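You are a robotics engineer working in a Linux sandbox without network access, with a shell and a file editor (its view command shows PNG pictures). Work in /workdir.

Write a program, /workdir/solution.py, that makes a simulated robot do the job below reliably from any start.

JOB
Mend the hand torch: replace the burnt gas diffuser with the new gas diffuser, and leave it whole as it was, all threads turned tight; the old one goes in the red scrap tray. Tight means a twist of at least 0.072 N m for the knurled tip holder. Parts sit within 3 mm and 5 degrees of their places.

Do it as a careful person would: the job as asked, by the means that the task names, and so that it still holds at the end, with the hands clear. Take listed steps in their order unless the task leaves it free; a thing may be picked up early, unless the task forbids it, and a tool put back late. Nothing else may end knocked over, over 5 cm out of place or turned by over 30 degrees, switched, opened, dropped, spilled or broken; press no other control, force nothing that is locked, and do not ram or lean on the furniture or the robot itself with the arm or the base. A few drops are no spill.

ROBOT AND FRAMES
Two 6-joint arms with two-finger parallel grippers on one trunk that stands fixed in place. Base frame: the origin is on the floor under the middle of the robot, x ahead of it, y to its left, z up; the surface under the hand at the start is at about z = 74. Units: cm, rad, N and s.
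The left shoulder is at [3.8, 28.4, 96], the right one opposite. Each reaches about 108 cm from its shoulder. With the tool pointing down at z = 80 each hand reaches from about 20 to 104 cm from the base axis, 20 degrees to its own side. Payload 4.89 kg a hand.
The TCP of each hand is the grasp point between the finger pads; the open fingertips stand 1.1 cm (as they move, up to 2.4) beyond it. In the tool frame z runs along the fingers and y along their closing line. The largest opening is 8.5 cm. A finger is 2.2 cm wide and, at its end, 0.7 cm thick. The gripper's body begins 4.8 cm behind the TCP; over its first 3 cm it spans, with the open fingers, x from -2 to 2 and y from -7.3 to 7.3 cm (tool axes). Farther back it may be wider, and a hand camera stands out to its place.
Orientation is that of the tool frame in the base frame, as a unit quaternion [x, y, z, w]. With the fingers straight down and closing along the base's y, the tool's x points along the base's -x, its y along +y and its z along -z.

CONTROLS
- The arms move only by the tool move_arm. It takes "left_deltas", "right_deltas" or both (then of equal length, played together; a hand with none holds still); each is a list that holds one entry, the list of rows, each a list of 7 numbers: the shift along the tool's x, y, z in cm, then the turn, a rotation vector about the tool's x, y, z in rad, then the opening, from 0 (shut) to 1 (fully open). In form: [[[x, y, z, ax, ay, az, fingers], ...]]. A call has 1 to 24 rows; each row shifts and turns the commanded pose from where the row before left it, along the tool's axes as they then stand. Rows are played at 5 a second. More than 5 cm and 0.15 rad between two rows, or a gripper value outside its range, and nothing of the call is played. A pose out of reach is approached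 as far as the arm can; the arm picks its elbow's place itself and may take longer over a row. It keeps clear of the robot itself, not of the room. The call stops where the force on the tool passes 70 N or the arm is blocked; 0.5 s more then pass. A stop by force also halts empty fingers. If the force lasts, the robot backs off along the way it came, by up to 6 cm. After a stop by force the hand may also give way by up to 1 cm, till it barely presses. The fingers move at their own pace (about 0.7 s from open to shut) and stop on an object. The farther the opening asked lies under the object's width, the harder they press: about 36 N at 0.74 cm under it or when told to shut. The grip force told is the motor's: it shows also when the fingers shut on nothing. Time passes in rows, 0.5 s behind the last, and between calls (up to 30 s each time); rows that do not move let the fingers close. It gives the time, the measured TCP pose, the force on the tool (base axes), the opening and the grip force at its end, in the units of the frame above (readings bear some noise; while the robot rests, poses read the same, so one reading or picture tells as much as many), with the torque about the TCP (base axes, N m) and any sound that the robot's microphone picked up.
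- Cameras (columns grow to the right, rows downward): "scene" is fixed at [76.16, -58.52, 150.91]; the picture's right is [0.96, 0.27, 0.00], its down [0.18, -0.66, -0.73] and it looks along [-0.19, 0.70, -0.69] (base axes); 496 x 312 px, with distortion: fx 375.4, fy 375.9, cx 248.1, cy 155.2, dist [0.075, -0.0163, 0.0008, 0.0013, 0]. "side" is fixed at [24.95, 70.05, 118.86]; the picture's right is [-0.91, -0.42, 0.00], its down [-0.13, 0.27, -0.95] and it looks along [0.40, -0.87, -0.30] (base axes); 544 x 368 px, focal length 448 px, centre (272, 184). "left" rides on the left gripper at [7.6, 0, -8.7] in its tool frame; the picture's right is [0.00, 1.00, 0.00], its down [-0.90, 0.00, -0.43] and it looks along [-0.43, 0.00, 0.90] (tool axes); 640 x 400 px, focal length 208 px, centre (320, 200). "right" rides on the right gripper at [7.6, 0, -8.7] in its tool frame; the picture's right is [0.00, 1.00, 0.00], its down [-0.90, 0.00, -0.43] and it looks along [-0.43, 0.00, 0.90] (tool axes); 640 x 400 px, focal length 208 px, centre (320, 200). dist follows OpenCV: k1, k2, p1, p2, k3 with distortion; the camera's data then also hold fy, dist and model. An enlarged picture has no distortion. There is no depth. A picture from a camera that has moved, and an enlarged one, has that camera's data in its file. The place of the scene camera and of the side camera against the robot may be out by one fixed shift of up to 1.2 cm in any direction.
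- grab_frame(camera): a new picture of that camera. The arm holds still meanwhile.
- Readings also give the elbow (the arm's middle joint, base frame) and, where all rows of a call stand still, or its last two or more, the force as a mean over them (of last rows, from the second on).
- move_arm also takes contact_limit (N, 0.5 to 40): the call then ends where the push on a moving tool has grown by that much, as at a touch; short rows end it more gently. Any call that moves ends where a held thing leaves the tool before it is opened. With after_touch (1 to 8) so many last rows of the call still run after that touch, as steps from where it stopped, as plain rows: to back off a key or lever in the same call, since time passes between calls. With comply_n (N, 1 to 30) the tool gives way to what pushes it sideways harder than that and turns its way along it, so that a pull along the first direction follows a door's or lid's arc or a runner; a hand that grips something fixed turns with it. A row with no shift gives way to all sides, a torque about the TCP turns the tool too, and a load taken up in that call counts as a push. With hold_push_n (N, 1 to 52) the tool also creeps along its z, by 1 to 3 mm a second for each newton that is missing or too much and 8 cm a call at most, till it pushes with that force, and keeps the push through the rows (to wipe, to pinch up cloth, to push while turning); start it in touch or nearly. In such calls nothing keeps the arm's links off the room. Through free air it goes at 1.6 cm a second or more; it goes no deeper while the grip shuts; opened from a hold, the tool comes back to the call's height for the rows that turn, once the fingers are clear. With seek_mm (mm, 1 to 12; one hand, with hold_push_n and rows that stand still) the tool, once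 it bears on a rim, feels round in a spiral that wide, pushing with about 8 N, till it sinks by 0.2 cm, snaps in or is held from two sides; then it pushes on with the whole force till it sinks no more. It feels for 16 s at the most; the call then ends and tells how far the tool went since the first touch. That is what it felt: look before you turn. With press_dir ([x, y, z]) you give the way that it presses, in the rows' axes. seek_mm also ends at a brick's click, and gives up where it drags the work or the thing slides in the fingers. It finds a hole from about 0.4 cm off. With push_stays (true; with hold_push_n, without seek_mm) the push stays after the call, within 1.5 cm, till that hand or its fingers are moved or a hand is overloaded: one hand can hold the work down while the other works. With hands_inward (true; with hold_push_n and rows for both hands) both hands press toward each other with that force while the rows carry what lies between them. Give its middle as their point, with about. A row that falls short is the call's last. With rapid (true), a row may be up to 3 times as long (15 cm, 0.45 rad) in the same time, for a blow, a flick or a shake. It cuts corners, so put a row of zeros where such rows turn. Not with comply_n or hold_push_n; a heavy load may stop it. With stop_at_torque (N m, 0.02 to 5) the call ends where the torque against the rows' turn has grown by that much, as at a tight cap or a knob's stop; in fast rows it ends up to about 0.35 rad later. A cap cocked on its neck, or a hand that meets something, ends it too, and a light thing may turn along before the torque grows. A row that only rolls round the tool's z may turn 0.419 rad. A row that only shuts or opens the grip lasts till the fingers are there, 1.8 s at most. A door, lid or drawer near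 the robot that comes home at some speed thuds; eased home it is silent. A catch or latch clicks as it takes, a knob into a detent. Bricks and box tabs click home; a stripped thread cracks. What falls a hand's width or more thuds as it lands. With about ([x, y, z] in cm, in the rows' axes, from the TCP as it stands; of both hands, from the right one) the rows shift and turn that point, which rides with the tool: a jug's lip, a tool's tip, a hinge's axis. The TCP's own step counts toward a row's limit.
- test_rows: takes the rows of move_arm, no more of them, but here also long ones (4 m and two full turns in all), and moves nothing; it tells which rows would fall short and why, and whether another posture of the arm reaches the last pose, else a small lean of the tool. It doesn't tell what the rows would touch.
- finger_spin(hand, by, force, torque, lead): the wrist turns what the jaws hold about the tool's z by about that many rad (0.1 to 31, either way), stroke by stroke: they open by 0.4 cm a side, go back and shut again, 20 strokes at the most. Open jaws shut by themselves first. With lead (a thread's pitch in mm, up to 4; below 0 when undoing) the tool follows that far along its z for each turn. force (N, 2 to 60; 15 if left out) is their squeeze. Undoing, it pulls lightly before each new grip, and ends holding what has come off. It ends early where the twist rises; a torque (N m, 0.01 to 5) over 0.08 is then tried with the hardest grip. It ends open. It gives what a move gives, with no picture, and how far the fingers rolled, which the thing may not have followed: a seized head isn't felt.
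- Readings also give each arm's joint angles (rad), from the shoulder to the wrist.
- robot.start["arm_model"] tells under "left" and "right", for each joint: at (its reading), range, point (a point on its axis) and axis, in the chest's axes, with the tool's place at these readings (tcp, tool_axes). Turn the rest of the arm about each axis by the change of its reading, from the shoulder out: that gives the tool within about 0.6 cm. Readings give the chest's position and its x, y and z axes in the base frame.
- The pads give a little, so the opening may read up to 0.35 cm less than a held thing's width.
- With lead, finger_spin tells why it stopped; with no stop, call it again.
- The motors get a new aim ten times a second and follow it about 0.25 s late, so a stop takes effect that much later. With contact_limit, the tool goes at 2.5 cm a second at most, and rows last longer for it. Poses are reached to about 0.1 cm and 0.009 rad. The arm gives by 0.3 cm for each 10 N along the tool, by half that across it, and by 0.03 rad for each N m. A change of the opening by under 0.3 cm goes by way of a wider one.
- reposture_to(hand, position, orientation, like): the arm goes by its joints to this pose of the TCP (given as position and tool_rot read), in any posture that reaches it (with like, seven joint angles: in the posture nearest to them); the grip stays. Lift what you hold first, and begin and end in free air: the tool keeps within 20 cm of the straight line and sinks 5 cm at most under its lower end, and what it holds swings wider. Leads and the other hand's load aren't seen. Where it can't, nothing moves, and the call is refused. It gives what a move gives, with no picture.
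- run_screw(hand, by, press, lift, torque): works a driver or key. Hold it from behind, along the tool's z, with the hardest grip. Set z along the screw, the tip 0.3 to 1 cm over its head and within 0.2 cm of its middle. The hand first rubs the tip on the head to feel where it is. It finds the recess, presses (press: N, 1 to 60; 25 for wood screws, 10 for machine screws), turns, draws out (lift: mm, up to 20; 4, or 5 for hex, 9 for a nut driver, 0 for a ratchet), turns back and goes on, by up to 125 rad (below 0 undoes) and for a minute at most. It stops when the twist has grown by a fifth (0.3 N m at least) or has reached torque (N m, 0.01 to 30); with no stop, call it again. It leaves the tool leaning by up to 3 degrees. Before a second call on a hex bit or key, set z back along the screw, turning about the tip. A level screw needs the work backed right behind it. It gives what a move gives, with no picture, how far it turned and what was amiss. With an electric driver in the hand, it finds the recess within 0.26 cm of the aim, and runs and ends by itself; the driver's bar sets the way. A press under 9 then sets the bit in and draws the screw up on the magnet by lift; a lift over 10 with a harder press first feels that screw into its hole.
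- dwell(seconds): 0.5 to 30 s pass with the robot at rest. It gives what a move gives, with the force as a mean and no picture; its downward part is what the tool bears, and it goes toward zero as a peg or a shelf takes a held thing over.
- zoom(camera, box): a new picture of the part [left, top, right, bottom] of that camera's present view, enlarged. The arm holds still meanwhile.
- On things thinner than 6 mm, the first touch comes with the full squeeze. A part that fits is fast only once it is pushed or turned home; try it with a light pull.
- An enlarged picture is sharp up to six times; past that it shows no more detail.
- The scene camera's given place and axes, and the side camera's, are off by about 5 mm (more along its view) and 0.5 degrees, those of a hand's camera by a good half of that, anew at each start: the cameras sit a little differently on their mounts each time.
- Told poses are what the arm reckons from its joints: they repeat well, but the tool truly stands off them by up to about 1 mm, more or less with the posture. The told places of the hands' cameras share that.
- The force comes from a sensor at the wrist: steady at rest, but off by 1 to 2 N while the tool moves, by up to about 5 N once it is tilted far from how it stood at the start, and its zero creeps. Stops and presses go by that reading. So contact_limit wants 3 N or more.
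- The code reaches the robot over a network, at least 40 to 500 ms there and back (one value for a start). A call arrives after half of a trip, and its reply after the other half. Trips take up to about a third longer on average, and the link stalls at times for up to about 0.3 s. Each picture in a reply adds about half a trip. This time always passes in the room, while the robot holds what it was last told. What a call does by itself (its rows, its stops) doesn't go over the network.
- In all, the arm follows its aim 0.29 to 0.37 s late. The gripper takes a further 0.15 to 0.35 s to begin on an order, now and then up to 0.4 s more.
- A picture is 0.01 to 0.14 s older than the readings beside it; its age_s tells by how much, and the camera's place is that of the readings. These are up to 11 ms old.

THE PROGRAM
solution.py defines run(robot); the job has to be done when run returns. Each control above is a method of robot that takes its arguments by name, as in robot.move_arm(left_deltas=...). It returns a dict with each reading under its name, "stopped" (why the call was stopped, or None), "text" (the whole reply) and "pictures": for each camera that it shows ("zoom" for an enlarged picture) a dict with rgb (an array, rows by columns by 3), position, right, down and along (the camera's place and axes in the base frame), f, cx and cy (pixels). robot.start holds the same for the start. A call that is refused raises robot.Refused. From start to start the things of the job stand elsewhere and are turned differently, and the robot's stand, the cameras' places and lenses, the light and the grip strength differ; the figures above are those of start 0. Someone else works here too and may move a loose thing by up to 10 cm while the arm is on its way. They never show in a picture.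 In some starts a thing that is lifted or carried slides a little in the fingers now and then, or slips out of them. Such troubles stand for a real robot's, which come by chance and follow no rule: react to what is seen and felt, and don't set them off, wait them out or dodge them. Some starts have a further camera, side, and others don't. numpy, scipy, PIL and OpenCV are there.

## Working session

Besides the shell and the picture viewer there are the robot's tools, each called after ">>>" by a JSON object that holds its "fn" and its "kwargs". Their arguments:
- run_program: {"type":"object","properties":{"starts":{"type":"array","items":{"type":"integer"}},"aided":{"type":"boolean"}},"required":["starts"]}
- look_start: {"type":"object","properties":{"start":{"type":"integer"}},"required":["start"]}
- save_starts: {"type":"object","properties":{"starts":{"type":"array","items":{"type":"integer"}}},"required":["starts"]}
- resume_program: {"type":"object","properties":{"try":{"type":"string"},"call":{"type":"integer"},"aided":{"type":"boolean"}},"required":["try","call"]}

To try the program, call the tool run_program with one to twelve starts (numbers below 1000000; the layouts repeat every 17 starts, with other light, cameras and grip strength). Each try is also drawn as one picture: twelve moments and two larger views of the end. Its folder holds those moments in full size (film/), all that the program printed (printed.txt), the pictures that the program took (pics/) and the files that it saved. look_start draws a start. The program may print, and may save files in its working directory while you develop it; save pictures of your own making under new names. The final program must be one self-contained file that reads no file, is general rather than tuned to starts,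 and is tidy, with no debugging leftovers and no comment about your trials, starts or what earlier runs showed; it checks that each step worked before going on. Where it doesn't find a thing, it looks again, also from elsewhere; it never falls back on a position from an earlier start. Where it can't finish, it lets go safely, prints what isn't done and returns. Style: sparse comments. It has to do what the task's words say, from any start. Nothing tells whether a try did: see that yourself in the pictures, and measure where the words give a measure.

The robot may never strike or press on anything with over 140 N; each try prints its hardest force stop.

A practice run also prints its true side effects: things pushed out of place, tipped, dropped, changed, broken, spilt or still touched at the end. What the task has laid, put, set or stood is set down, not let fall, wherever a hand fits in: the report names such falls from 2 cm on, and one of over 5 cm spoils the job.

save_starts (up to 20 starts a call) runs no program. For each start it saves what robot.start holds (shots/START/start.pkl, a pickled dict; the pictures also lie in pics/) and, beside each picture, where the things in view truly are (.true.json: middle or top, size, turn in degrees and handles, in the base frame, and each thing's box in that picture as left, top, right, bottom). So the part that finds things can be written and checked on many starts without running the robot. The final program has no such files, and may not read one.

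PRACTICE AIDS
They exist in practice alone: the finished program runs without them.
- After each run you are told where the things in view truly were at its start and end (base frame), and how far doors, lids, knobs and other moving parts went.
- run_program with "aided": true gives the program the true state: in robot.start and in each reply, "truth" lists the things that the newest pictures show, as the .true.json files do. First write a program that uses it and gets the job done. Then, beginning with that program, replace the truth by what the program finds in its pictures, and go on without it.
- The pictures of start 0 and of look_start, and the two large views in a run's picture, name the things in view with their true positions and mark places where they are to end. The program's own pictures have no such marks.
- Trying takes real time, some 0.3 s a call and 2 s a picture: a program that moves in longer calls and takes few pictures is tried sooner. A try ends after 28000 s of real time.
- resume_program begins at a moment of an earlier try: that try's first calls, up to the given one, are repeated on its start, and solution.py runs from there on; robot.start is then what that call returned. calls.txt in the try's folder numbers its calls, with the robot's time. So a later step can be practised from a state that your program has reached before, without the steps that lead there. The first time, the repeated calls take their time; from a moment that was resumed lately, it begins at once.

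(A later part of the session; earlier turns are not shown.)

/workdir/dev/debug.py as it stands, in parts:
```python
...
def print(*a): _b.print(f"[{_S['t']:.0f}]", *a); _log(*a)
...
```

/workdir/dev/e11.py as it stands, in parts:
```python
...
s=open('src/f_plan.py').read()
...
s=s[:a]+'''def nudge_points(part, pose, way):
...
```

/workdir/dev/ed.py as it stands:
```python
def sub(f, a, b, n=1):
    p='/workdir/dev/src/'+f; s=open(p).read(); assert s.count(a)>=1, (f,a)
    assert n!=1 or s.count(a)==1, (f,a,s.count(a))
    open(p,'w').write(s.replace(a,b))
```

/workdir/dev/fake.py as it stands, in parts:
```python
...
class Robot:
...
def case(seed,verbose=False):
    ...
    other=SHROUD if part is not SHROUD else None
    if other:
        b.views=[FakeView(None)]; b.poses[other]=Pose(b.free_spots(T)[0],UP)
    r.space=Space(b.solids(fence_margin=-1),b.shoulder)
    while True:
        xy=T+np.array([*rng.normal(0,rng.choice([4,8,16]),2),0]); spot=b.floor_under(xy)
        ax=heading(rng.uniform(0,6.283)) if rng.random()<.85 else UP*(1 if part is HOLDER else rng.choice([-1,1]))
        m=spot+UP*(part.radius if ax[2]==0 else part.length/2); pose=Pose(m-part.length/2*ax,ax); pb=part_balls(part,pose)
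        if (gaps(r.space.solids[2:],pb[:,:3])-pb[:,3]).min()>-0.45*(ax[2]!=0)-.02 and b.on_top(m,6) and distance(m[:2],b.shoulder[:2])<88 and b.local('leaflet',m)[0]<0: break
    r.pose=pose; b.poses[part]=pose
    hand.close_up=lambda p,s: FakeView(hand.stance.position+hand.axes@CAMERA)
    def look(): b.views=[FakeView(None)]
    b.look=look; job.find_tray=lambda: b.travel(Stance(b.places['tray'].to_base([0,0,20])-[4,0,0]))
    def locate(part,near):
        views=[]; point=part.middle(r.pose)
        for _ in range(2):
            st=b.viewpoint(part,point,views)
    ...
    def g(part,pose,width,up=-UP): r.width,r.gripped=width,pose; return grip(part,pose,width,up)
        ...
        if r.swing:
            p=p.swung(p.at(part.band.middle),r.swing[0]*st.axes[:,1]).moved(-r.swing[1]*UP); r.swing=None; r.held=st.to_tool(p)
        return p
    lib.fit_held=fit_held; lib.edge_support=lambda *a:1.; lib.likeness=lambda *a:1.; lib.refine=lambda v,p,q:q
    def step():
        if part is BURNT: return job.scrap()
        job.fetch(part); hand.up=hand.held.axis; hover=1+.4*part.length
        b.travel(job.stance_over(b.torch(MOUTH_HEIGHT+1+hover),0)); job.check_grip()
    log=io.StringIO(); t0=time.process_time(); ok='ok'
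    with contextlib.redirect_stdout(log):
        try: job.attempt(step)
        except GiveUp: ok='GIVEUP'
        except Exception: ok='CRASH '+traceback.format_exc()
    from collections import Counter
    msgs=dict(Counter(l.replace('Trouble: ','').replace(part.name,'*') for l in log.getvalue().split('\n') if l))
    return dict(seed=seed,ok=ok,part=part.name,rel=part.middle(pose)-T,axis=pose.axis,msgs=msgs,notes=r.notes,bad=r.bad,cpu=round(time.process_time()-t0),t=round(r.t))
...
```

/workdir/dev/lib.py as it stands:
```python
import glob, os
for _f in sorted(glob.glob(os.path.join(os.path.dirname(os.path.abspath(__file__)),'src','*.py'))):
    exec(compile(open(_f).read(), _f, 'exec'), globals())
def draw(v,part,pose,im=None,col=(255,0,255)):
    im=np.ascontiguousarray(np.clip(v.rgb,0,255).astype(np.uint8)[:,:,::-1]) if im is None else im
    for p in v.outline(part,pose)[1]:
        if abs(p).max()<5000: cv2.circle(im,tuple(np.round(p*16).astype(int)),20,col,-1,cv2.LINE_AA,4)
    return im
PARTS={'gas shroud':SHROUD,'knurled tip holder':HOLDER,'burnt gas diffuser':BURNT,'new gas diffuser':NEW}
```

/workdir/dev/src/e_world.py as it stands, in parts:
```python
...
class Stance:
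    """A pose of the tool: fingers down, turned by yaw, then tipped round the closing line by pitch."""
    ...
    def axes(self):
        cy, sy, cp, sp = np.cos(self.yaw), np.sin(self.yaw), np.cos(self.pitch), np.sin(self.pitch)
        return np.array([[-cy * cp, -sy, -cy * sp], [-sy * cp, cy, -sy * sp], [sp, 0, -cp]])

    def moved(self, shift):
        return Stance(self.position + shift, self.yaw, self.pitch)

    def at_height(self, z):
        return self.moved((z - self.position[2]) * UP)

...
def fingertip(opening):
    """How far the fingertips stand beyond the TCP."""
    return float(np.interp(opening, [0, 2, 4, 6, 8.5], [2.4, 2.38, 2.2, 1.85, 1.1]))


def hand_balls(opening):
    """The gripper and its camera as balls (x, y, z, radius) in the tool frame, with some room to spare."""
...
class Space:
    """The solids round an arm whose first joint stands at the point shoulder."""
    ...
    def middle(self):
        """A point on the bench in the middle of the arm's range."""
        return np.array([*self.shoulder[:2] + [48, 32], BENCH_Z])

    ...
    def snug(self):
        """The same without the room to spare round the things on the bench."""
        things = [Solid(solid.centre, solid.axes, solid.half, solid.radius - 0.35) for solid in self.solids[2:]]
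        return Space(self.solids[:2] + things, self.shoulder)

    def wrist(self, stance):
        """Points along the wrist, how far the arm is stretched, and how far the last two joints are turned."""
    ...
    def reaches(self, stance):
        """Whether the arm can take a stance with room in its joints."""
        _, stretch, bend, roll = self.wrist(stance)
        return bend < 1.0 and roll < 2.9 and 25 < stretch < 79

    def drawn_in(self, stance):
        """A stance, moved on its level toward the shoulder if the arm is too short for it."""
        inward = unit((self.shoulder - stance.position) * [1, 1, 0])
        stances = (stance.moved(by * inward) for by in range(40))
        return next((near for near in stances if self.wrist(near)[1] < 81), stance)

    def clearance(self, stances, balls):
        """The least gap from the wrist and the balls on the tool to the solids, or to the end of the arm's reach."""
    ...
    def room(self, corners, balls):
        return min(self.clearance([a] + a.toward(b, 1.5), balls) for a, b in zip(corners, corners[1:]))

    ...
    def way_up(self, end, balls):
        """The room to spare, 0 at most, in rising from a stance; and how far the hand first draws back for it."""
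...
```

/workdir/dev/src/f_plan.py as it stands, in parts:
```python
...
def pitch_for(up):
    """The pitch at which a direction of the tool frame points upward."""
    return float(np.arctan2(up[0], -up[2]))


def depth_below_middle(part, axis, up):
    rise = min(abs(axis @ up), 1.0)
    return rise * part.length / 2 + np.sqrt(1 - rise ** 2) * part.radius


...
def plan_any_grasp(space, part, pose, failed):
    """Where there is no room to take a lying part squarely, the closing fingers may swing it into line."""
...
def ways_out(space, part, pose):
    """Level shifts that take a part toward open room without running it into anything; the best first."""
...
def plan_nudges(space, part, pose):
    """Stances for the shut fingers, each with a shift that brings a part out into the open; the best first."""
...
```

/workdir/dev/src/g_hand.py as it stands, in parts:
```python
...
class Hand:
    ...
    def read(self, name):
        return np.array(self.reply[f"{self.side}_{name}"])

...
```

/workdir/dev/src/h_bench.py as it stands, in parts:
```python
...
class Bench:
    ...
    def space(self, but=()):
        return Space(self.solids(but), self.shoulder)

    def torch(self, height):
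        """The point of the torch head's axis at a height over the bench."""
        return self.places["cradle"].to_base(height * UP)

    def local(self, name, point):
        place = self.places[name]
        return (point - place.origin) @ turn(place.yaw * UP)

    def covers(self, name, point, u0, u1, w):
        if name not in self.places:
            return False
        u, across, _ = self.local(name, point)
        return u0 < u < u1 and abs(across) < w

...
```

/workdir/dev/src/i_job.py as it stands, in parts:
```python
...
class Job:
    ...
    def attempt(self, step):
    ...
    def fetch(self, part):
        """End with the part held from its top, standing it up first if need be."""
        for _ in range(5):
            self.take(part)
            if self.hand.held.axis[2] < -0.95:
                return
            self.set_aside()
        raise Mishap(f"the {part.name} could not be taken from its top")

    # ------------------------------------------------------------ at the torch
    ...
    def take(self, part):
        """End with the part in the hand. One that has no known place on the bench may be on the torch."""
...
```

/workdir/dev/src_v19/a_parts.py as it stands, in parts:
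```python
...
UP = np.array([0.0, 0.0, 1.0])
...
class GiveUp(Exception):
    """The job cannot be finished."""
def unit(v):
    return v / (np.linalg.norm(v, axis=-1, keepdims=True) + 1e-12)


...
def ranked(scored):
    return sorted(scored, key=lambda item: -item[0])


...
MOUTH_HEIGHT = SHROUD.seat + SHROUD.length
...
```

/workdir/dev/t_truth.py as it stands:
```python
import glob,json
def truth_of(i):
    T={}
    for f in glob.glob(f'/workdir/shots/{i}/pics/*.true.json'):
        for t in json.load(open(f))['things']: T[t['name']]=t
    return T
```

>>> {"fn": "run_program", "kwargs": {"starts": [300,311,312,313,314,315,316,317]}}

```text
start 300: the program ran to its end; ended at 819 s after 296 calls; force stops 0; side effects: none; picture: runs/038_start300/film.png
truly, at the start (base frame, cm): new gas diffuser middle [60.0, -15.8, 75.0], turned 90.0 degrees; gas shroud middle [75.5, 0.0, 89.2], turned -90.0 degrees; red scrap tray top [63.7, 12.0, 74.4], turned -90.0 degrees; scrap tray middle [63.7, 12.0, 75.2], turned -90.0 degrees
truly, at the end (base frame, cm): new gas diffuser middle [75.5, -0.1, 87.8], turned 6.0 degrees; gas shroud middle [75.5, 0.0, 89.2], turned -90.0 degrees; burnt gas diffuser middle [63.4, 11.8, 75.4], turned -90.0 degrees; red scrap tray top [63.7, 12.0, 74.4], turned -90.0 degrees
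[348] Trouble: the new gas diffuser slipped out of the fingers.
[450] Trouble: the tip holder slipped out of the fingers.
[814] The torch is mended.

start 311: the program ran to its end; ended at 579 s after 197 calls; force stops 0; side effects: none; picture: runs/038_start311/film.png
truly, at the start (base frame, cm): new gas diffuser middle [67.6, -15.2, 75.0], turned -165.0 degrees; gas shroud middle [65.5, -5.0, 89.2], turned -90.0 degrees; red scrap tray top [53.7, 7.0, 74.4], turned -90.0 degrees
truly, at the end (base frame, cm): new gas diffuser middle [65.6, -5.0, 87.8], turned -157.0 degrees; gas shroud middle [65.5, -5.0, 89.2], turned -90.0 degrees; burnt gas diffuser middle [53.6, 7.0, 75.4], turned -90.0 degrees; red scrap tray top [53.7, 7.0, 74.4], turned -90.0 degrees
[575] The torch is mended.

start 312: the program ran to its end; ended at 809 s after 270 calls; force stops 0; side effects: none; picture: runs/038_start312/film.png
truly, at the start (base frame, cm): new gas diffuser middle [78.8, -1.4, 75.0], turned 164.0 degrees; gas shroud middle [70.5, -5.0, 89.2], turned -90.0 degrees; red scrap tray top [58.7, 7.0, 74.4], turned -90.0 degrees
truly, at the end (base frame, cm): new gas diffuser middle [70.5, -5.0, 87.8], turned -155.0 degrees; gas shroud middle [70.5, -5.0, 89.2], turned -89.0 degrees; burnt gas diffuser middle [58.6, 7.0, 75.4], turned -90.0 degrees; red scrap tray top [58.7, 7.0, 74.4], turned -90.0 degrees
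[269] Trouble: the tip holder slipped out of the fingers.
[328] Trouble: the tip holder slipped out of the fingers.
[802] The torch is mended.

start 313: the program ran to its end; ended at 704 s after 258 calls; force stops 0; side effects: none; picture: runs/038_start313/film.png
truly, at the start (base frame, cm): new gas diffuser middle [63.9, -13.6, 75.8], turned 28.0 degrees; gas shroud middle [75.5, 0.0, 89.2], turned -90.0 degrees; red scrap tray top [63.7, 12.0, 74.4], turned -90.0 degrees
truly, at the end (base frame, cm): new gas diffuser middle [75.5, 0.0, 87.8], turned -35.0 degrees; gas shroud middle [75.5, 0.0, 89.2], turned 142.0 degrees; burnt gas diffuser middle [63.4, 12.2, 75.4], turned -80.0 degrees; red scrap tray top [63.7, 12.0, 74.4], turned -90.0 degrees
[318] Trouble: the new gas diffuser slipped out of the fingers.
[567] Trouble: the gas shroud slipped out of the fingers.
[699] The torch is mended.

start 314: the program ran to its end; ended at 611 s after 201 calls; force stops 0; side effects: none; picture: runs/038_start314/film.png
truly, at the start (base frame, cm): new gas diffuser middle [80.6, -13.4, 75.0], turned -159.0 degrees; gas shroud middle [70.5, 0.0, 89.2], turned -90.0 degrees; red scrap tray top [58.7, 12.0, 74.4], turned -90.0 degrees; scrap tray middle [58.7, 12.0, 75.2], turned -90.0 degrees
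truly, at the end (base frame, cm): new gas diffuser middle [70.5, 0.0, 87.8], turned -158.0 degrees; gas shroud middle [70.5, 0.0, 89.2], turned -89.0 degrees; burnt gas diffuser middle [58.5, 12.0, 75.4], turned -90.0 degrees; red scrap tray top [58.7, 12.0, 74.4], turned -90.0 degrees
[606] The torch is mended.

start 315: the program ran to its end; ended at 578 s after 196 calls; force stops 0; side effects: none; picture: runs/038_start315/film.png
truly, at the start (base frame, cm): new gas diffuser middle [48.1, -23.1, 75.0], turned 2.0 degrees; gas shroud middle [60.5, 0.0, 89.2], turned -90.0 degrees; red scrap tray top [48.7, 12.0, 74.4], turned -90.0 degrees
truly, at the end (base frame, cm): new gas diffuser middle [60.5, 0.0, 87.8], turned 2.0 degrees; gas shroud middle [60.5, 0.0, 89.2], turned -90.0 degrees; burnt gas diffuser middle [48.6, 12.1, 75.4], turned -90.0 degrees; red scrap tray top [48.7, 12.0, 74.4], turned -90.0 degrees; leaflet middle [79.1, -16.6, 87.3], turned -94.0 degrees
[573] The torch is mended.

start 316: the program ran to its end; ended at 601 s after 206 calls; force stops 0; side effects: none; picture: runs/038_start316/film.png
truly, at the start (base frame, cm): new gas diffuser middle [45.0, -0.8, 75.0], turned -167.0 degrees; gas shroud middle [65.5, -5.0, 89.2], turned -90.0 degrees; red scrap tray top [53.7, 7.0, 74.4], turned -90.0 degrees; leaflet middle [80.7, -13.9, 87.3], turned -91.0 degrees
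truly, at the end (base frame, cm): new gas diffuser middle [65.5, -5.0, 87.8], turned -155.0 degrees; gas shroud middle [65.5, -5.0, 89.2], turned -68.0 degrees; burnt gas diffuser middle [53.6, 7.0, 75.4], turned -90.0 degrees; red scrap tray top [53.7, 7.0, 74.4], turned -90.0 degrees; leaflet middle [80.7, -13.9, 87.3], turned -91.0 degrees
[596] The torch is mended.

start 317: the program ran to its end; ended at 592 s after 190 calls; force stops 0; side effects: none; picture: runs/038_start317/film.png
truly, at the start (base frame, cm): new gas diffuser middle [60.0, -15.9, 75.0], turned 90.0 degrees; gas shroud middle [75.5, 0.0, 89.2], turned -90.0 degrees; red scrap tray top [63.7, 12.0, 74.4], turned -90.0 degrees; scrap tray middle [63.7, 12.0, 75.2], turned -90.0 degrees
truly, at the end (base frame, cm): new gas diffuser middle [75.5, 0.0, 87.8], turned 90.0 degrees; gas shroud middle [75.5, 0.0, 89.2], turned -90.0 degrees; burnt gas diffuser middle [63.5, 12.0, 75.4], turned -57.0 degrees; red scrap tray top [63.7, 12.0, 74.4], turned -90.0 degrees
[587] The torch is mended.
```

```bash
cat /tmp/fake2.txt
```

```text
69 GIVEUP tip holder [ 2.71 21.29  0.84] [-0.99  0.15  0.  ] {'nudge': 1, 'no viewpoint.': 12} [] cpu 29
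75 GIVEUP tip holder [1.59 1.62 1.44] [ 0.91 -0.41  0.  ] {'the fingers find no room round the *.': 12} [] cpu 347
72 GIVEUP burnt gas diffuser [-0.45  9.37  1.58] [-0.21 -0.98  0.  ] {'the fingers find no room round the *.': 12} [] cpu 406
.. 50
158 ok gas shroud [  1.44 -32.54   1.36] [0.93 0.37 0.  ] {'the * has swung in the fingers.': 1} [] cpu 2
       joints set_aside>lower>travel>go 0 joints 67.6 0.02 3.11 [ 54.51 -11.25  97.67] -2.76 -0.62
.. 100
```

```bash
cd /workdir/dev; cat > t_fk.py <<'EOF'
import sys,fake
from fake import *
def setup(seed):
    got={}
    orig=Job.attempt
    def stop(job,step): got['job']=job
    Job.attempt=stop; fake.case(seed); Job.attempt=orig
    job=got['job']; r=job.robot
    return job,r.part,r.pose
if __name__=='__main__':
  for seed in map(int,sys.argv[1:]):
    job,part,pose=setup(seed); b=job.bench; space=b.space(but=[part])
    print(seed,part.name,'torch',b.torch(0),'local',b.local('cradle',part.middle(pose)),pose.axis,'leaflet',b.places['leaflet'])
    print(' ways',[w[:2].round(1).tolist() for w in ways_out(space,part,pose)])
    for name,patch in (('strict',None),('no open_above',lambda *a:True)):
        o=Space.open_above
        if patch: Space.open_above=patch
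        t0=time.time(); g=plan_any_grasp(space,part,pose,[]); print(' ',name,'grasp',g and (g.stance,g.retreat),round(time.time()-t0))
        try: print('   nudge',next(plan_nudges(space,part,pose)))
        except Mishap as e: print('   ',e)
        Space.open_above=o
EOF
python3 t_fk.py 75 72 69; cat /tmp/fake2.txt
```

```text
75 tip holder torch [75.5  0.  74. ] local [ 1.62 -1.59  1.44] [ 0.91 -0.41  0.  ] leaflet Place(origin=array([82.75, -0.75, 74.  ]), yaw=np.float64(-0.032))
 ways [[-3.5, -2.0], [-2.0, -3.5], [-4.0, 0.0], [-0.0, -4.0], [-2.2, 1.3], [2.0, -3.5], [3.5, -2.0], [4.0, 0.0], [3.5, 2.0]]
  strict grasp None 32
    the fingers find no room round the tip holder
  no open_above grasp None 28
    the fingers find no room round the tip holder
72 burnt gas diffuser torch [60.5  0.  74. ] local [9.37 0.45 1.58] [-0.21 -0.98  0.  ] leaflet Place(origin=array([ 72.85, -17.  ,  74.  ]), yaw=np.float64(0.2811))
 ways [[-4.0, 0.0], [-3.5, -2.0], [-3.5, 2.0], [4.0, 0.0], [-1.3, -2.2], [3.5, 2.0], [-2.0, 3.5], [-0.0, -2.0], [3.5, -2.0], [2.0, 3.5], [1.2, -2.2], [0.0, 3.5]]
  strict grasp None 24
    the fingers find no room round the burnt gas diffuser
  no open_above grasp None 20
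    the fingers find no room round the burnt gas diffuser
69 tip holder torch [60.5 -5.  74. ] local [21.29 -2.71  0.84] [-0.99  0.15  0.  ] leaflet Place(origin=array([70.65,  0.75, 74.  ]), yaw=np.float64(-0.044))
 ways [[-2.6, -1.5], [-2.0, 0.0], [-1.0, -1.7], [-0.0, -1.5], [1.0, 1.7], [1.7, -3.0], [4.0, 0.0], [3.5, -2.0], [3.5, 2.0]]
  strict grasp None 32
   nudge (Stance(position=array([68.04, 15.99, 77.66]), yaw=np.float64(2.6179938779914944), pitch=0.2), array([-3.1,  0. ,  0. ]))
  no open_above grasp None 30
   nudge (Stance(position=array([68.04, 15.99, 77.66]), yaw=np.float64(2.6179938779914944), pitch=0.2), array([-3.1,  0. ,  0. ]))
69 GIVEUP tip holder [ 2.71 21.29  0.84] [-0.99  0.15  0.  ] {'nudge': 1, 'no viewpoint.': 12} [] cpu 29
75 GIVEUP tip holder [1.59 1.62 1.44] [ 0.91 -0.41  0.  ] {'the fingers find no room round the *.': 12} [] cpu 347
72 GIVEUP burnt gas diffuser [-0.45  9.37  1.58] [-0.21 -0.98  0.  ] {'the fingers find no room round the *.': 12} [] cpu 406
.. 50
158 ok gas shroud [  1.44 -32.54   1.36] [0.93 0.37 0.  ] {'the * has swung in the fingers.': 1} [] cpu 2
       joints set_aside>lower>travel>go 0 joints 67.6 0.02 3.11 [ 54.51 -11.25  97.67] -2.76 -0.62
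.. 100
126 GIVEUP new gas diffuser [0.46 9.29 1.58] [0.8 0.6 0. ] {'the fingers find no room round the *.': 12} [] cpu 314
161 GIVEUP burnt gas diffuser [ 1.43 11.74  1.58] [-0.97 -0.24  0.  ] {'the fingers find no room round the *.': 12} [] cpu 288
```

```bash
cd /workdir/dev; pgrep -fc fake.py; cat /tmp/fake2.txt; wc -l ../solution.py src/*.py | tail -12; rm -rf src_v20; cp -r src src_v20
```

```text
3
69 GIVEUP tip holder [ 2.71 21.29  0.84] [-0.99  0.15  0.  ] {'nudge': 1, 'no viewpoint.': 12} [] cpu 29
75 GIVEUP tip holder [1.59 1.62 1.44] [ 0.91 -0.41  0.  ] {'the fingers find no room round the *.': 12} [] cpu 347
72 GIVEUP burnt gas diffuser [-0.45  9.37  1.58] [-0.21 -0.98  0.  ] {'the fingers find no room round the *.': 12} [] cpu 406
.. 50
158 ok gas shroud [  1.44 -32.54   1.36] [0.93 0.37 0.  ] {'the * has swung in the fingers.': 1} [] cpu 2
       joints set_aside>lower>travel>go 0 joints 67.6 0.02 3.11 [ 54.51 -11.25  97.67] -2.76 -0.62
.. 100
126 GIVEUP new gas diffuser [0.46 9.29 1.58] [0.8 0.6 0. ] {'the fingers find no room round the *.': 12} [] cpu 314
161 GIVEUP burnt gas diffuser [ 1.43 11.74  1.58] [-0.97 -0.24  0.  ] {'the fingers find no room round the *.': 12} [] cpu 288
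189 GIVEUP new gas diffuser [0.95 8.18 1.58] [0.63 0.77 0.  ] {'the fingers find no room round the *.': 12} [] cpu 378
198 GIVEUP gas shroud [  7.08 -12.59   1.36] [ 0.92 -0.4   0.  ] {'the * has swung in the fingers.': 4, 'there is no free way for the hand.': 8} [] cpu 9
175 GIVEUP tip holder [1.01 9.92 1.44] [0.76 0.65 0.  ] {'the fingers find no room round the *.': 12} [] cpu 576
.. 150
  1786 ../solution.py
   151 src/a_parts.py
   141 src/b_view.py
    79 src/c_find.py
   174 src/d_spot.py
   252 src/e_world.py
   184 src/f_plan.py
   148 src/g_hand.py
   236 src/h_bench.py
   357 src/i_job.py
  3508 total
```

```bash
cd /workdir/dev; pkill -f fake.py; cat > t_fk2.py <<'EOF'
import sys,fake
from fake import *
orig=Space.route
def route(s,start,goal,balls):
    try: c=orig(s,start,goal,balls); sys.stderr.write(f'route {start} -> {goal} corners {len(c)}\n'); return c
    except Mishap:
        sys.stderr.write(f'FAIL {start} -> {goal} clear {s.clearance([start],balls):.2f} {s.clearance([goal],balls):.2f} up {s.way_up(start,balls)} {s.way_up(goal,balls)} wrist {s.wrist(goal)[1:]}\n')
        for z in (0,6,15,28):
            zz=max(start.position[2],goal.position[2])+z
            a,b=s.drawn_in(start.at_height(zz)),s.drawn_in(goal.at_height(zz))
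            m=[Stance(s.middle,e.yaw,e.pitch).at_height(zz) for e in (start,goal)]
            sys.stderr.write(f'    {z} {s.room([start,a],balls):.2f} {s.room([a,b],balls):.2f} {s.room([a,*m,b],balls):.2f} {s.room([b,goal],balls):.2f}\n')
        raise
Space.route=route
x=fake.case(int(sys.argv[1])); print(x)
EOF
python3 t_fk2.py 198 2>&1 | sed 's/np.float64//g; s/Stance(position=array//g' | cut -c1-330 | head -30; python3 t_fk2.py 158 2>&1 | sed 's/np.float64//g; s/Stance(position=array//g' | cut -c1-300 | head -20
```

```text
route ([ 75.5,   0. , 100. ]), yaw=(0.0), pitch=(0.0)) -> ([84.08, -5.59, 90.36]), yaw=(0.0), pitch=0) corners 1
route ([84.08, -5.59, 90.36]), yaw=(0.0), pitch=(0.0)) -> ([ 84.08, -19.59,  90.36]), yaw=(0.0), pitch=0) corners 1
route ([ 84.08, -19.59,  90.36]), yaw=(0.0), pitch=(0.0)) -> ([ 82.83, -12.7 ,  82.57]), yaw=(-0.4078783025410176), pitch=0) corners 1
route ([ 82.83, -12.7 ,  82.57]), yaw=(-0.4078783025410175), pitch=(0.0)) -> ([ 78.2 , -16.2 ,  81.37]), yaw=(-0.8), pitch=0.0) corners 1
route ([ 78.2 , -16.2 ,  82.51]), yaw=(-0.7999999999999999), pitch=(0.0)) -> ([ 79.05, -17.08,  90.36]), yaw=(-0.8), pitch=0) corners 1
route ([ 79.05, -17.08,  90.36]), yaw=(-0.8000000000000002), pitch=(0.0)) -> ([ 79.5 , -23.  ,  90.36]), yaw=(0.0), pitch=0) corners 1
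route ([ 79.5 , -23.  ,  90.36]), yaw=(-2.6874211453718595e-17), pitch=(0.0)) -> ([ 78.54, -16.56,  82.58]), yaw=(-0.7999985859371704), pitch=0.79) corners 1
route ([ 78.54, -16.56,  82.58]), yaw=(-0.7999985859371705), pitch=(0.79)) -> ([ 76.88, -16.47,  83.58]), yaw=(0.4), pitch=-0.780795326794876) corners 1
route ([ 76.88, -16.47,  89.58]), yaw=(0.40000000000000013), pitch=(-0.780795326794876)) -> ([ 76.81, -16.  ,  85.23]), yaw=(0.0), pitch=-0.8) corners 1
route ([ 74.47, -16.  ,  85.93]), yaw=(1.3177887987514794e-31), pitch=(-0.8000000000000002)) -> ([ 79.5 , -16.  ,  90.36]), yaw=(0.0), pitch=0) corners 1
route ([ 79.5 , -16.  ,  90.36]), yaw=(-5.2426163055294386e-17), pitch=(-3.076660254386668e-17)) -> ([ 84.07, -12.2 ,  90.36]), yaw=(-0.8), pitch=0) corners 1
route ([ 84.07, -12.2 ,  90.36]), yaw=(-0.8000000000000005), pitch=(-3.5154981593451776e-17)) -> ([ 78.28, -16.  ,  82.57]), yaw=(5.548735190940817e-06), pitch=0) corners 1
route ([ 78.28, -16.  ,  82.57]), yaw=(5.5487351914412264e-06), pitch=(-5.2427061526764066e-17)) -> ([ 78.2 , -16.2 ,  81.37]), yaw=(-0.8), pitch=5.5487351899888e-06) corners 1
route ([ 78.2 , -16.2 ,  82.51]), yaw=(-0.8000000000000005), pitch=(5.5487351899363775e-06)) -> ([ 79.05, -17.08,  90.36]), yaw=(-0.8), pitch=0) corners 1
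route ([ 79.05, -17.08,  90.36]), yaw=(-0.7999999999999999), pitch=(-1.3093621678302516e-21)) -> ([ 79.5 , -23.  ,  90.36]), yaw=(0.0), pitch=0) corners 1
route ([ 79.5 , -23.  ,  90.36]), yaw=(3.2625916875147813e-16), pitch=(-5.2426233262662326e-17)) -> ([ 78.54, -16.56,  82.58]), yaw=(-0.7999985859371705), pitch=0.79) corners 1
route ([ 78.54, -16.56,  82.58]), yaw=(-0.7999985859371708), pitch=(0.7900000000000001)) -> ([ 76.88, -16.47,  83.58]), yaw=(0.4), pitch=-0.780795326794876) corners 1
route ([ 76.88, -16.47,  89.58]), yaw=(0.400000000000001), pitch=(-0.7807953267948763)) -> ([ 76.87, -16.  ,  83.85]), yaw=(0.0), pitch=-0.6456960801768847) corners 1
route ([ 74.96, -16.  ,  84.69]), yaw=(3.973979930400585e-31), pitch=(-0.6456960801768846)) -> ([ 79.5, -16. ,  93. ]), yaw=(0.0), pitch=0) corners 1
route ([ 79.5, -16. ,  93. ]), yaw=(-3.046623467081959e-17), pitch=(-1.0415520810991039e-16)) -> ([ 84.07, -12.2 ,  93.  ]), yaw=(-0.8), pitch=0) corners 1
route ([ 84.07, -12.2 ,  93.  ]), yaw=(-0.8000000000000012), pitch=(-1.3739127535275362e-16)) -> ([ 78.  , -16.  ,  85.06]), yaw=(0.0), pitch=0) corners 1
route ([ 78.  , -16.  ,  85.06]), yaw=(1.101997179951824e-15), pitch=(-3.8501849890699386e-17)) -> ([ 75.5 ,   0.  , 103.46]), yaw=0, pitch=-3.850184989069941e-17) corners 3
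route ([ 75.5 ,   0.  , 103.46]), yaw=(-1.5499884192428439e-30), pitch=(-3.8501849890699386e-17)) -> ([ 78.32, -14.13,  83.84]), yaw=(-0.4), pitch=0.490751037222223) corners 3
route ([ 79.66, -14.7 ,  84.81]), yaw=(-0.4), pitch=(0.490751037222223)) -> ([ 79.5, -14. ,  93. ]), yaw=(0.0), pitch=0) corners 1
route ([ 79.5, -14. ,  93. ]), yaw=(5.544102449460002e-16), pitch=(-6.164311948126593e-17)) -> ([ 84.07, -10.2 ,  93.  ]), yaw=(-0.8), pitch=0) corners 1
route ([ 84.07, -10.2 ,  93.  ]), yaw=(-0.8000000000000015), pitch=(-1.6548784533528198e-16)) -> ([ 78.  , -14.  ,  85.06]), yaw=(0.0), pitch=0) corners 1
route ([ 78.  , -14.  ,  85.06]), yaw=(1.3782171418217311e-15), pitch=(-4.61423803138426e-17)) -> ([ 75.5 ,   0.  , 103.46]), yaw=0, pitch=-4.614238031384259e-17) corners 3
FAIL ([ 75.5 ,   0.  , 103.46]), yaw=(-2.2433231992222474e-30), pitch=(-4.61423803138426e-17)) -> ([ 76.04,   0.  , 104.76]), yaw=0, pitch=0.2641248649369643) clear 0.53 -5.65 up (0, []) ((-2.6538896647699204), []) wrist ((83.88462988825664), (0.08926574609090265), (0.33731181953652717))
    0 0.53 1.75 1.75 -5.65
    6 0.53 4.95 4.95 -5.65
route ([ 65.5,  -5. , 100. ]), yaw=(0.0), pitch=(0.0)) -> ([ 68.44, -30.54,  90.36]), yaw=(0.0), pitch=0) corners 1
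route ([ 68.44, -30.54,  90.36]), yaw=(0.0), pitch=(0.0)) -> ([ 67.99, -36.46,  90.36]), yaw=(0.8), pitch=0) corners 1
route ([ 67.99, -36.46,  90.36]), yaw=(0.8000000000000002), pitch=(-0.0)) -> ([ 65.45, -38.13,  82.67]), yaw=(-2.763224019465775), pitch=-0.62) corners 1
route ([ 65.45, -38.13,  82.67]), yaw=(-2.763224019465775), pitch=(-0.6199999999999998)) -> ([ 67.31, -36.  ,  81.2 ]), yaw=(0.0), pitch=0.9507963267948965) corners 5
route ([ 70.06, -36.  ,  81.65]), yaw=(1.016920263399442e-30), pitch=(0.950796326794897)) -> ([ 67.5, -36. ,  93. ]), yaw=(0.0), pitch=0) corners 1
route ([ 67.5, -36. ,  93. ]), yaw=(7.993756321791318e-17), pitch=(-7.870137983260303e-16)) -> ([ 72.07, -32.2 ,  93.  ]), yaw=(-0.8), pitch=0) corners 1
route ([ 72.07, -32.2 ,  93.  ]), yaw=(-0.8000000000000009), pitch=(5.971036235996988e-17)) -> ([ 66.  , -36.  ,  85.06]), yaw=(0.0), pitch=0) corners 1
route ([ 66.  , -36.  ,  85.06]), yaw=(9.498342159432628e-16), pitch=(-6.565395507592712e-17)) -> ([ 65.5 ,  -5.  , 103.46]), yaw=0, pitch=-6.565395507592712e-17) corners 3
route ([ 65.5 ,  -5.  , 103.46]), yaw=(-1.1216615996111232e-30), pitch=(-6.565395507592701e-17)) -> ([42.84, -8.  , 85.2 ]), yaw=(0.0), pitch=0.39342352676160663) corners 3
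route ([44.02, -8.  , 86.26]), yaw=(2.7108329234316246e-32), pitch=(0.3934235267616072)) -> ([43.5, -8. , 93. ]), yaw=(0.0), pitch=0) corners 1
route ([43.5, -8. , 93. ]), yaw=(3.0946824859133806e-17), pitch=(-5.035807856098843e-16)) -> ([48.07, -4.2 , 93.  ]), yaw=(-0.8), pitch=0) corners 1
route ([48.07, -4.2 , 93.  ]), yaw=(-0.8000000000000012), pitch=(5.699415443200684e-17)) -> ([42.  , -8.  , 85.06]), yaw=(0.0), pitch=0) corners 1
route ([42.  , -8.  , 85.06]), yaw=(8.88317554766451e-16), pitch=(-6.565395507592706e-17)) -> ([ 65.5 ,  -5.  , 103.46]), yaw=0, pitch=-6.565395507592707e-17) corners 3
{'seed': 158, 'ok': 'ok', 'part': 'gas shroud', 'rel': array([  1.44, -32.54,   1.36]), 'axis': array([0.93, 0.37, 0.  ]), 'msgs': {'the * has swung in the fingers.': 1}, 'notes': {'joints set_aside>lower>travel>go': (0, 'joints 67.6 0.02 3.11', array([ 54.51, -11.25,  97.67]), (-2.76), (-0.62))}, '
```

```bash
cd /workdir/dev; cat > /tmp/e.py <<'EOF'
import sys; sys.path.insert(0,'/workdir/dev')
from ed import sub
sub('i_job.py','''        for _ in range(5):
            self.take(part)
            if self.hand.held.axis[2] < -0.95:
                return
''','''        for _ in range(5):
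            self.take(part)
            axis = self.hand.held.axis
            over_torch = Stance(self.bench.torch(MOUTH_HEIGHT + 10), 0, pitch_for(axis))
            if axis[2] < (-0.95 if self.bench.space().reaches(over_torch) else -0.998):
                return
''')
EOF
grep -q over_torch src/i_job.py || python3 /tmp/e.py
cat > t_fk3.py <<'EOF'
from t_fk import *
for seed in map(int,sys.argv[1:]):
    job,part,pose=setup(seed); b=job.bench; space=b.space(but=[part]); snug=space.snug
    print(seed,part.name,'torch',b.torch(0),'local',b.local('cradle',part.middle(pose)),pose.axis)
    balls=hand_balls(0); res=[]
    for shift in ways_out(space,part,pose):
        way=unit(shift); middle=part.middle(pose); along=min(abs(way@pose.axis),.999)+1e-6
        extent=min(part.radius/np.sqrt(1-along**2),part.length/2/along); bottom=middle-depth_below_middle(part,pose.axis,UP)*UP
        for pitch,dy in product((.62,.79,.95,1.1,1.2,-.62,-.79),(0,.4,-.4)):
            yaw0=np.arctan2(way[1],way[0])+(np.pi if pitch>0 else 0)+dy
            for yaw in (yaw0-2*np.pi,yaw0):
                def st(d):
                    s=Stance(bottom+.6*part.radius*UP+(d-extent)*way,yaw,pitch); return s.moved(-s.axes@[-1.1*np.sign(pitch),0,fingertip(0)])
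                if not space.reaches(st(0)): continue
                d=-5
                while d<5 and snug.clearance([st(d)],balls)>.25: d+=.5
                res.append((d-.5,shift[:2].round(1).tolist(),pitch,round(float(yaw),2)))
    for r in ranked(res)[:5]: print('   push depth',r)
EOF
timeout 500 python3 t_fk3.py 72 126 161 189 175 75
```

```text
72 burnt gas diffuser torch [60.5  0.  74. ] local [9.37 0.45 1.58] [-0.21 -0.98  0.  ]
   push depth (1.0, [4.0, 0.0], 0.95, 3.14)
   push depth (0.5, [3.5, 2.0], 0.95, 3.27)
   push depth (0.5, [3.5, -2.0], 0.95, 3.02)
   push depth (0.0, [4.0, 0.0], 0.79, 3.14)
   push depth (0.0, [4.0, 0.0], -0.79, 0.0)
126 new gas diffuser torch [75.5  0.  74. ] local [ 9.29 -0.46  1.58] [0.8 0.6 0. ]
   push depth (0.0, [4.0, 0.0], 0.95, 3.14)
   push depth (-0.5, [4.0, 0.0], 0.79, 3.14)
   push depth (-1.0, [3.5, -2.0], 0.95, 3.02)
   push depth (-1.0, [3.5, 2.0], 0.95, 3.27)
   push depth (-1.5, [4.0, 0.0], 0.62, 3.14)
161 burnt gas diffuser torch [70.5  0.  74. ] local [11.74 -1.43  1.58] [-0.97 -0.24  0.  ]
   push depth (-1.0, [3.5, 2.0], 0.95, 3.27)
   push depth (-2.0, [4.0, 0.0], 0.95, 3.14)
   push depth (-2.0, [3.5, 2.0], 0.79, 3.27)
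   push depth (-2.0, [-2.2, 1.3], 0.79, -0.92)
   push depth (-3.0, [4.0, 0.0], 0.79, 3.14)
189 new gas diffuser torch [70.5 -5.  74. ] local [ 8.18 -0.95  1.58] [0.63 0.77 0.  ]
   push depth (-0.5, [4.0, 0.0], 0.95, 3.14)
   push depth (-1.0, [4.0, 0.0], 0.79, 3.14)
   push depth (-1.0, [3.5, -2.0], 0.95, 3.02)
   push depth (-1.5, [4.0, 0.0], 0.95, 2.74)
   push depth (-2.0, [4.0, 0.0], 0.62, 3.14)
175 tip holder torch [65.5 -5.  74. ] local [ 9.92 -1.01  1.44] [0.76 0.65 0.  ]
   push depth (-1.0, [4.0, 0.0], 0.79, 3.14)
   push depth (-2.0, [4.0, 0.0], 0.62, 3.14)
   push depth (-2.0, [4.0, 0.0], -0.62, 0.0)
   push depth (-2.0, [3.5, 2.0], 0.62, 3.27)
   push depth (-2.0, [3.5, 2.0], -0.62, 0.12)
75 tip holder torch [75.5  0.  74. ] local [ 1.62 -1.59  1.44] [ 0.91 -0.41  0.  ]
   push depth (0.0, [4.0, 0.0], -0.79, 0.4)
   push depth (-0.5, [4.0, 0.0], 0.95, 3.14)
   push depth (-0.5, [3.5, 2.0], -0.79, 0.52)
   push depth (-1.0, [4.0, 0.0], -0.62, 0.4)
   push depth (-1.0, [4.0, 0.0], -0.79, 0.0)
```

```bash
cd /workdir/dev; python3 - <<'EOF'
s=open('fake.py').read()
s=s.replace("and b.local('leaflet',m)[0]<0: break","and b.local('leaflet',m)[0]<0 and not b.covers('cradle',m,6,22,2.3): break")
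s=s.replace("        try: job.attempt(step)\n","        try: job.attempt(step2)\n").replace("    log=io.StringIO();","    def step2():\n        if log.getvalue().count('no room')>1: raise GiveUp('no room')\n        step()\n    log=io.StringIO();")
open('fake.py','w').write(s)
EOF
(python3 fake.py 198 900 > /tmp/fake3.txt 2>&1 &) ; sleep 570; cat /tmp/fake3.txt
```

```text
228 GIVEUP tip holder [ 4.93 -0.07  0.84] [-0.01 -1.    0.  ] {'the fingers find no room round the *.': 2} [] cpu 55
.. 50
282 ok tip holder [0.14 0.12 1.44] [0.69 0.73 0.  ] {'the fingers touched something by the *.': 4} [] cpu 21
       hand fetch>take>pick_up>feel -0.43 hand [63.74 -6.89 79.32] 0.82 -0.5
       hand back_off>set_opening -1.28 hand [67.03 -7.24 82.7 ] 2.09 -0.4
       hand take>pick_up>travel>go -1.28 hand [67.03 -7.24 82.7 ] 2.09 -0.4
       hand pick_up>find_grasp>travel>go -1.03 hand [67.03 -7.24 83.47] 2.09 -0.4
.. 100
299 GIVEUP burnt gas diffuser [2.52 7.79 1.58] [-0.66 -0.75  0.  ] {'the fingers find no room round the *.': 2} [] cpu 68
316 GIVEUP tip holder [0.73 1.22 1.44] [ 0.28 -0.96  0.  ] {'the fingers find no room round the *.': 2} [] cpu 84
333 GIVEUP new gas diffuser [2.05 0.98 1.58] [0.9  0.43 0.  ] {'the fingers find no room round the *.': 2} [] cpu 80
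.. 150
```

```bash
sleep 575; cat /tmp/fake3.txt
```

```text
228 GIVEUP tip holder [ 4.93 -0.07  0.84] [-0.01 -1.    0.  ] {'the fingers find no room round the *.': 2} [] cpu 55
.. 50
282 ok tip holder [0.14 0.12 1.44] [0.69 0.73 0.  ] {'the fingers touched something by the *.': 4} [] cpu 21
       hand fetch>take>pick_up>feel -0.43 hand [63.74 -6.89 79.32] 0.82 -0.5
       hand back_off>set_opening -1.28 hand [67.03 -7.24 82.7 ] 2.09 -0.4
       hand take>pick_up>travel>go -1.28 hand [67.03 -7.24 82.7 ] 2.09 -0.4
       hand pick_up>find_grasp>travel>go -1.03 hand [67.03 -7.24 83.47] 2.09 -0.4
.. 100
299 GIVEUP burnt gas diffuser [2.52 7.79 1.58] [-0.66 -0.75  0.  ] {'the fingers find no room round the *.': 2} [] cpu 68
316 GIVEUP tip holder [0.73 1.22 1.44] [ 0.28 -0.96  0.  ] {'the fingers find no room round the *.': 2} [] cpu 84
333 GIVEUP new gas diffuser [2.05 0.98 1.58] [0.9  0.43 0.  ] {'the fingers find no room round the *.': 2} [] cpu 80
.. 150
350 GIVEUP new gas diffuser [1.78 0.37 1.58] [ 0.83 -0.56  0.  ] {'the fingers find no room round the *.': 2} [] cpu 87
.. 200
390 GIVEUP tip holder [ 2.72 11.32  1.44] [0.36 0.93 0.  ] {'the fingers find no room round the *.': 2} [] cpu 87
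.. 250
452 ok tip holder [-5.54 -1.22  0.84] [-0.47 -0.88  0.  ] {'the * has swung in the fingers.': 1} [] cpu 4
       hand fetch>set_aside>lower>feel -0.43 hand [41.74 -8.   76.04] -0.0 -0.56
       hand set_aside>lower>release>set_opening -0.41 hand [41.74 -8.   76.04] -0.0 -0.56
447 ok gas shroud [1.29 2.14 1.96] [-0.99 -0.12  0.  ] {'nudge': 1, 'the * has swung in the fingers.': 1} [] cpu 54
       hand pick_up>find_grasp>nudge>feel -0.41 hand [63.22 -2.86 82.13] 0.0 -0.79
       hand pick_up>find_grasp>travel>go -0.9 hand [63.22 -2.86 82.87] 0.0 -0.79
458 ok new gas diffuser [-12.46  11.12   1.38] [ 0.98 -0.19  0.  ] {'the * could not be taken from its top.': 1, 'the * has swung in the fingers.': 1} [] cpu 6
.. 300
```

```bash
sleep 575; cat /tmp/fake3.txt
```

```text
228 GIVEUP tip holder [ 4.93 -0.07  0.84] [-0.01 -1.    0.  ] {'the fingers find no room round the *.': 2} [] cpu 55
.. 50
282 ok tip holder [0.14 0.12 1.44] [0.69 0.73 0.  ] {'the fingers touched something by the *.': 4} [] cpu 21
       hand fetch>take>pick_up>feel -0.43 hand [63.74 -6.89 79.32] 0.82 -0.5
       hand back_off>set_opening -1.28 hand [67.03 -7.24 82.7 ] 2.09 -0.4
       hand take>pick_up>travel>go -1.28 hand [67.03 -7.24 82.7 ] 2.09 -0.4
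       hand pick_up>find_grasp>travel>go -1.03 hand [67.03 -7.24 83.47] 2.09 -0.4
.. 100
299 GIVEUP burnt gas diffuser [2.52 7.79 1.58] [-0.66 -0.75  0.  ] {'the fingers find no room round the *.': 2} [] cpu 68
316 GIVEUP tip holder [0.73 1.22 1.44] [ 0.28 -0.96  0.  ] {'the fingers find no room round the *.': 2} [] cpu 84
333 GIVEUP new gas diffuser [2.05 0.98 1.58] [0.9  0.43 0.  ] {'the fingers find no room round the *.': 2} [] cpu 80
.. 150
350 GIVEUP new gas diffuser [1.78 0.37 1.58] [ 0.83 -0.56  0.  ] {'the fingers find no room round the *.': 2} [] cpu 87
.. 200
390 GIVEUP tip holder [ 2.72 11.32  1.44] [0.36 0.93 0.  ] {'the fingers find no room round the *.': 2} [] cpu 87
.. 250
452 ok tip holder [-5.54 -1.22  0.84] [-0.47 -0.88  0.  ] {'the * has swung in the fingers.': 1} [] cpu 4
       hand fetch>set_aside>lower>feel -0.43 hand [41.74 -8.   76.04] -0.0 -0.56
       hand set_aside>lower>release>set_opening -0.41 hand [41.74 -8.   76.04] -0.0 -0.56
447 ok gas shroud [1.29 2.14 1.96] [-0.99 -0.12  0.  ] {'nudge': 1, 'the * has swung in the fingers.': 1} [] cpu 54
       hand pick_up>find_grasp>nudge>feel -0.41 hand [63.22 -2.86 82.13] 0.0 -0.79
       hand pick_up>find_grasp>travel>go -0.9 hand [63.22 -2.86 82.87] 0.0 -0.79
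458 ok new gas diffuser [-12.46  11.12   1.38] [ 0.98 -0.19  0.  ] {'the * could not be taken from its top.': 1, 'the * has swung in the fingers.': 1} [] cpu 6
.. 300
497 GIVEUP tip holder [3.17 9.76 1.44] [ 0.42 -0.91  0.  ] {'the fingers find no room round the *.': 2} [] cpu 96
544 ok new gas diffuser [-0.19 -0.39  1.58] [-0.82  0.58  0.  ] {'the fingers touched something by the *.': 4, 'the * has swung in the fingers.': 1} [] cpu 8
       hand take>pick_up>travel>go -1.15 hand [63.78 -2.55 82.91] -2.19 0.4
       hand back_off>set_opening -1.15 hand [63.78 -2.55 82.91] -2.19 0.4
       hand fetch>take>pick_up>feel -0.41 hand [67.35 -1.84 81.36] 2.53 -0.5
       hand pick_up>find_grasp>travel>go -0.63 hand [63.78 -2.55 83.64] 0.96 -0.4
.. 350
.. 400
.. 450
```

```bash
cd /workdir/dev; tail -8 /tmp/fake3.txt; pkill -f fake.py; grep -n "25 < stretch" src/e_world.py; sed -i 's/25 < stretch < 79$/25 < stretch < 80.5/' src/e_world.py; timeout 560 python3 fake.py s 228 299 316 333 350 390 497 75
```

```text
       hand back_off>set_opening -1.2 hand [67.76 -6.82 82.63] -0.75 0.5
       hand take>pick_up>travel>go -1.2 hand [67.76 -6.82 82.63] -0.75 0.5
       hand scrap>in_tray>travel>go -0.48 hand [67.76 -6.82 83.35] -0.75 0.5
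.. 600
800 GIVEUP tip holder [1.41 1.75 1.44] [ 0.88 -0.47  0.  ] {'the fingers find no room round the *.': 2} [] cpu 82
.. 650
.. 700
done 702
192:        return bend < 1.0 and roll < 2.9 and 25 < stretch < 79
228 GIVEUP tip holder [ 4.93 -0.07  0.84] [-0.01 -1.    0.  ] {'the fingers find no room round the *.': 2} [] cpu 70
299 GIVEUP burnt gas diffuser [2.52 7.79 1.58] [-0.66 -0.75  0.  ] {'the fingers find no room round the *.': 2} [] cpu 76
316 GIVEUP tip holder [0.73 1.22 1.44] [ 0.28 -0.96  0.  ] {'the fingers find no room round the *.': 2} [] cpu 91
333 GIVEUP new gas diffuser [2.05 0.98 1.58] [0.9  0.43 0.  ] {'the fingers find no room round the *.': 2} [] cpu 90
350 GIVEUP new gas diffuser [1.78 0.37 1.58] [ 0.83 -0.56  0.  ] {'the fingers find no room round the *.': 2} [] cpu 97
390 GIVEUP tip holder [ 2.72 11.32  1.44] [0.36 0.93 0.  ] {'the fingers find no room round the *.': 2} [] cpu 100
75 GIVEUP tip holder [1.59 1.62 1.44] [ 0.91 -0.41  0.  ] {'the fingers find no room round the *.': 2} [] cpu 78
497 GIVEUP tip holder [3.17 9.76 1.44] [ 0.42 -0.91  0.  ] {'the fingers find no room round the *.': 2} [] cpu 107
done 8
```

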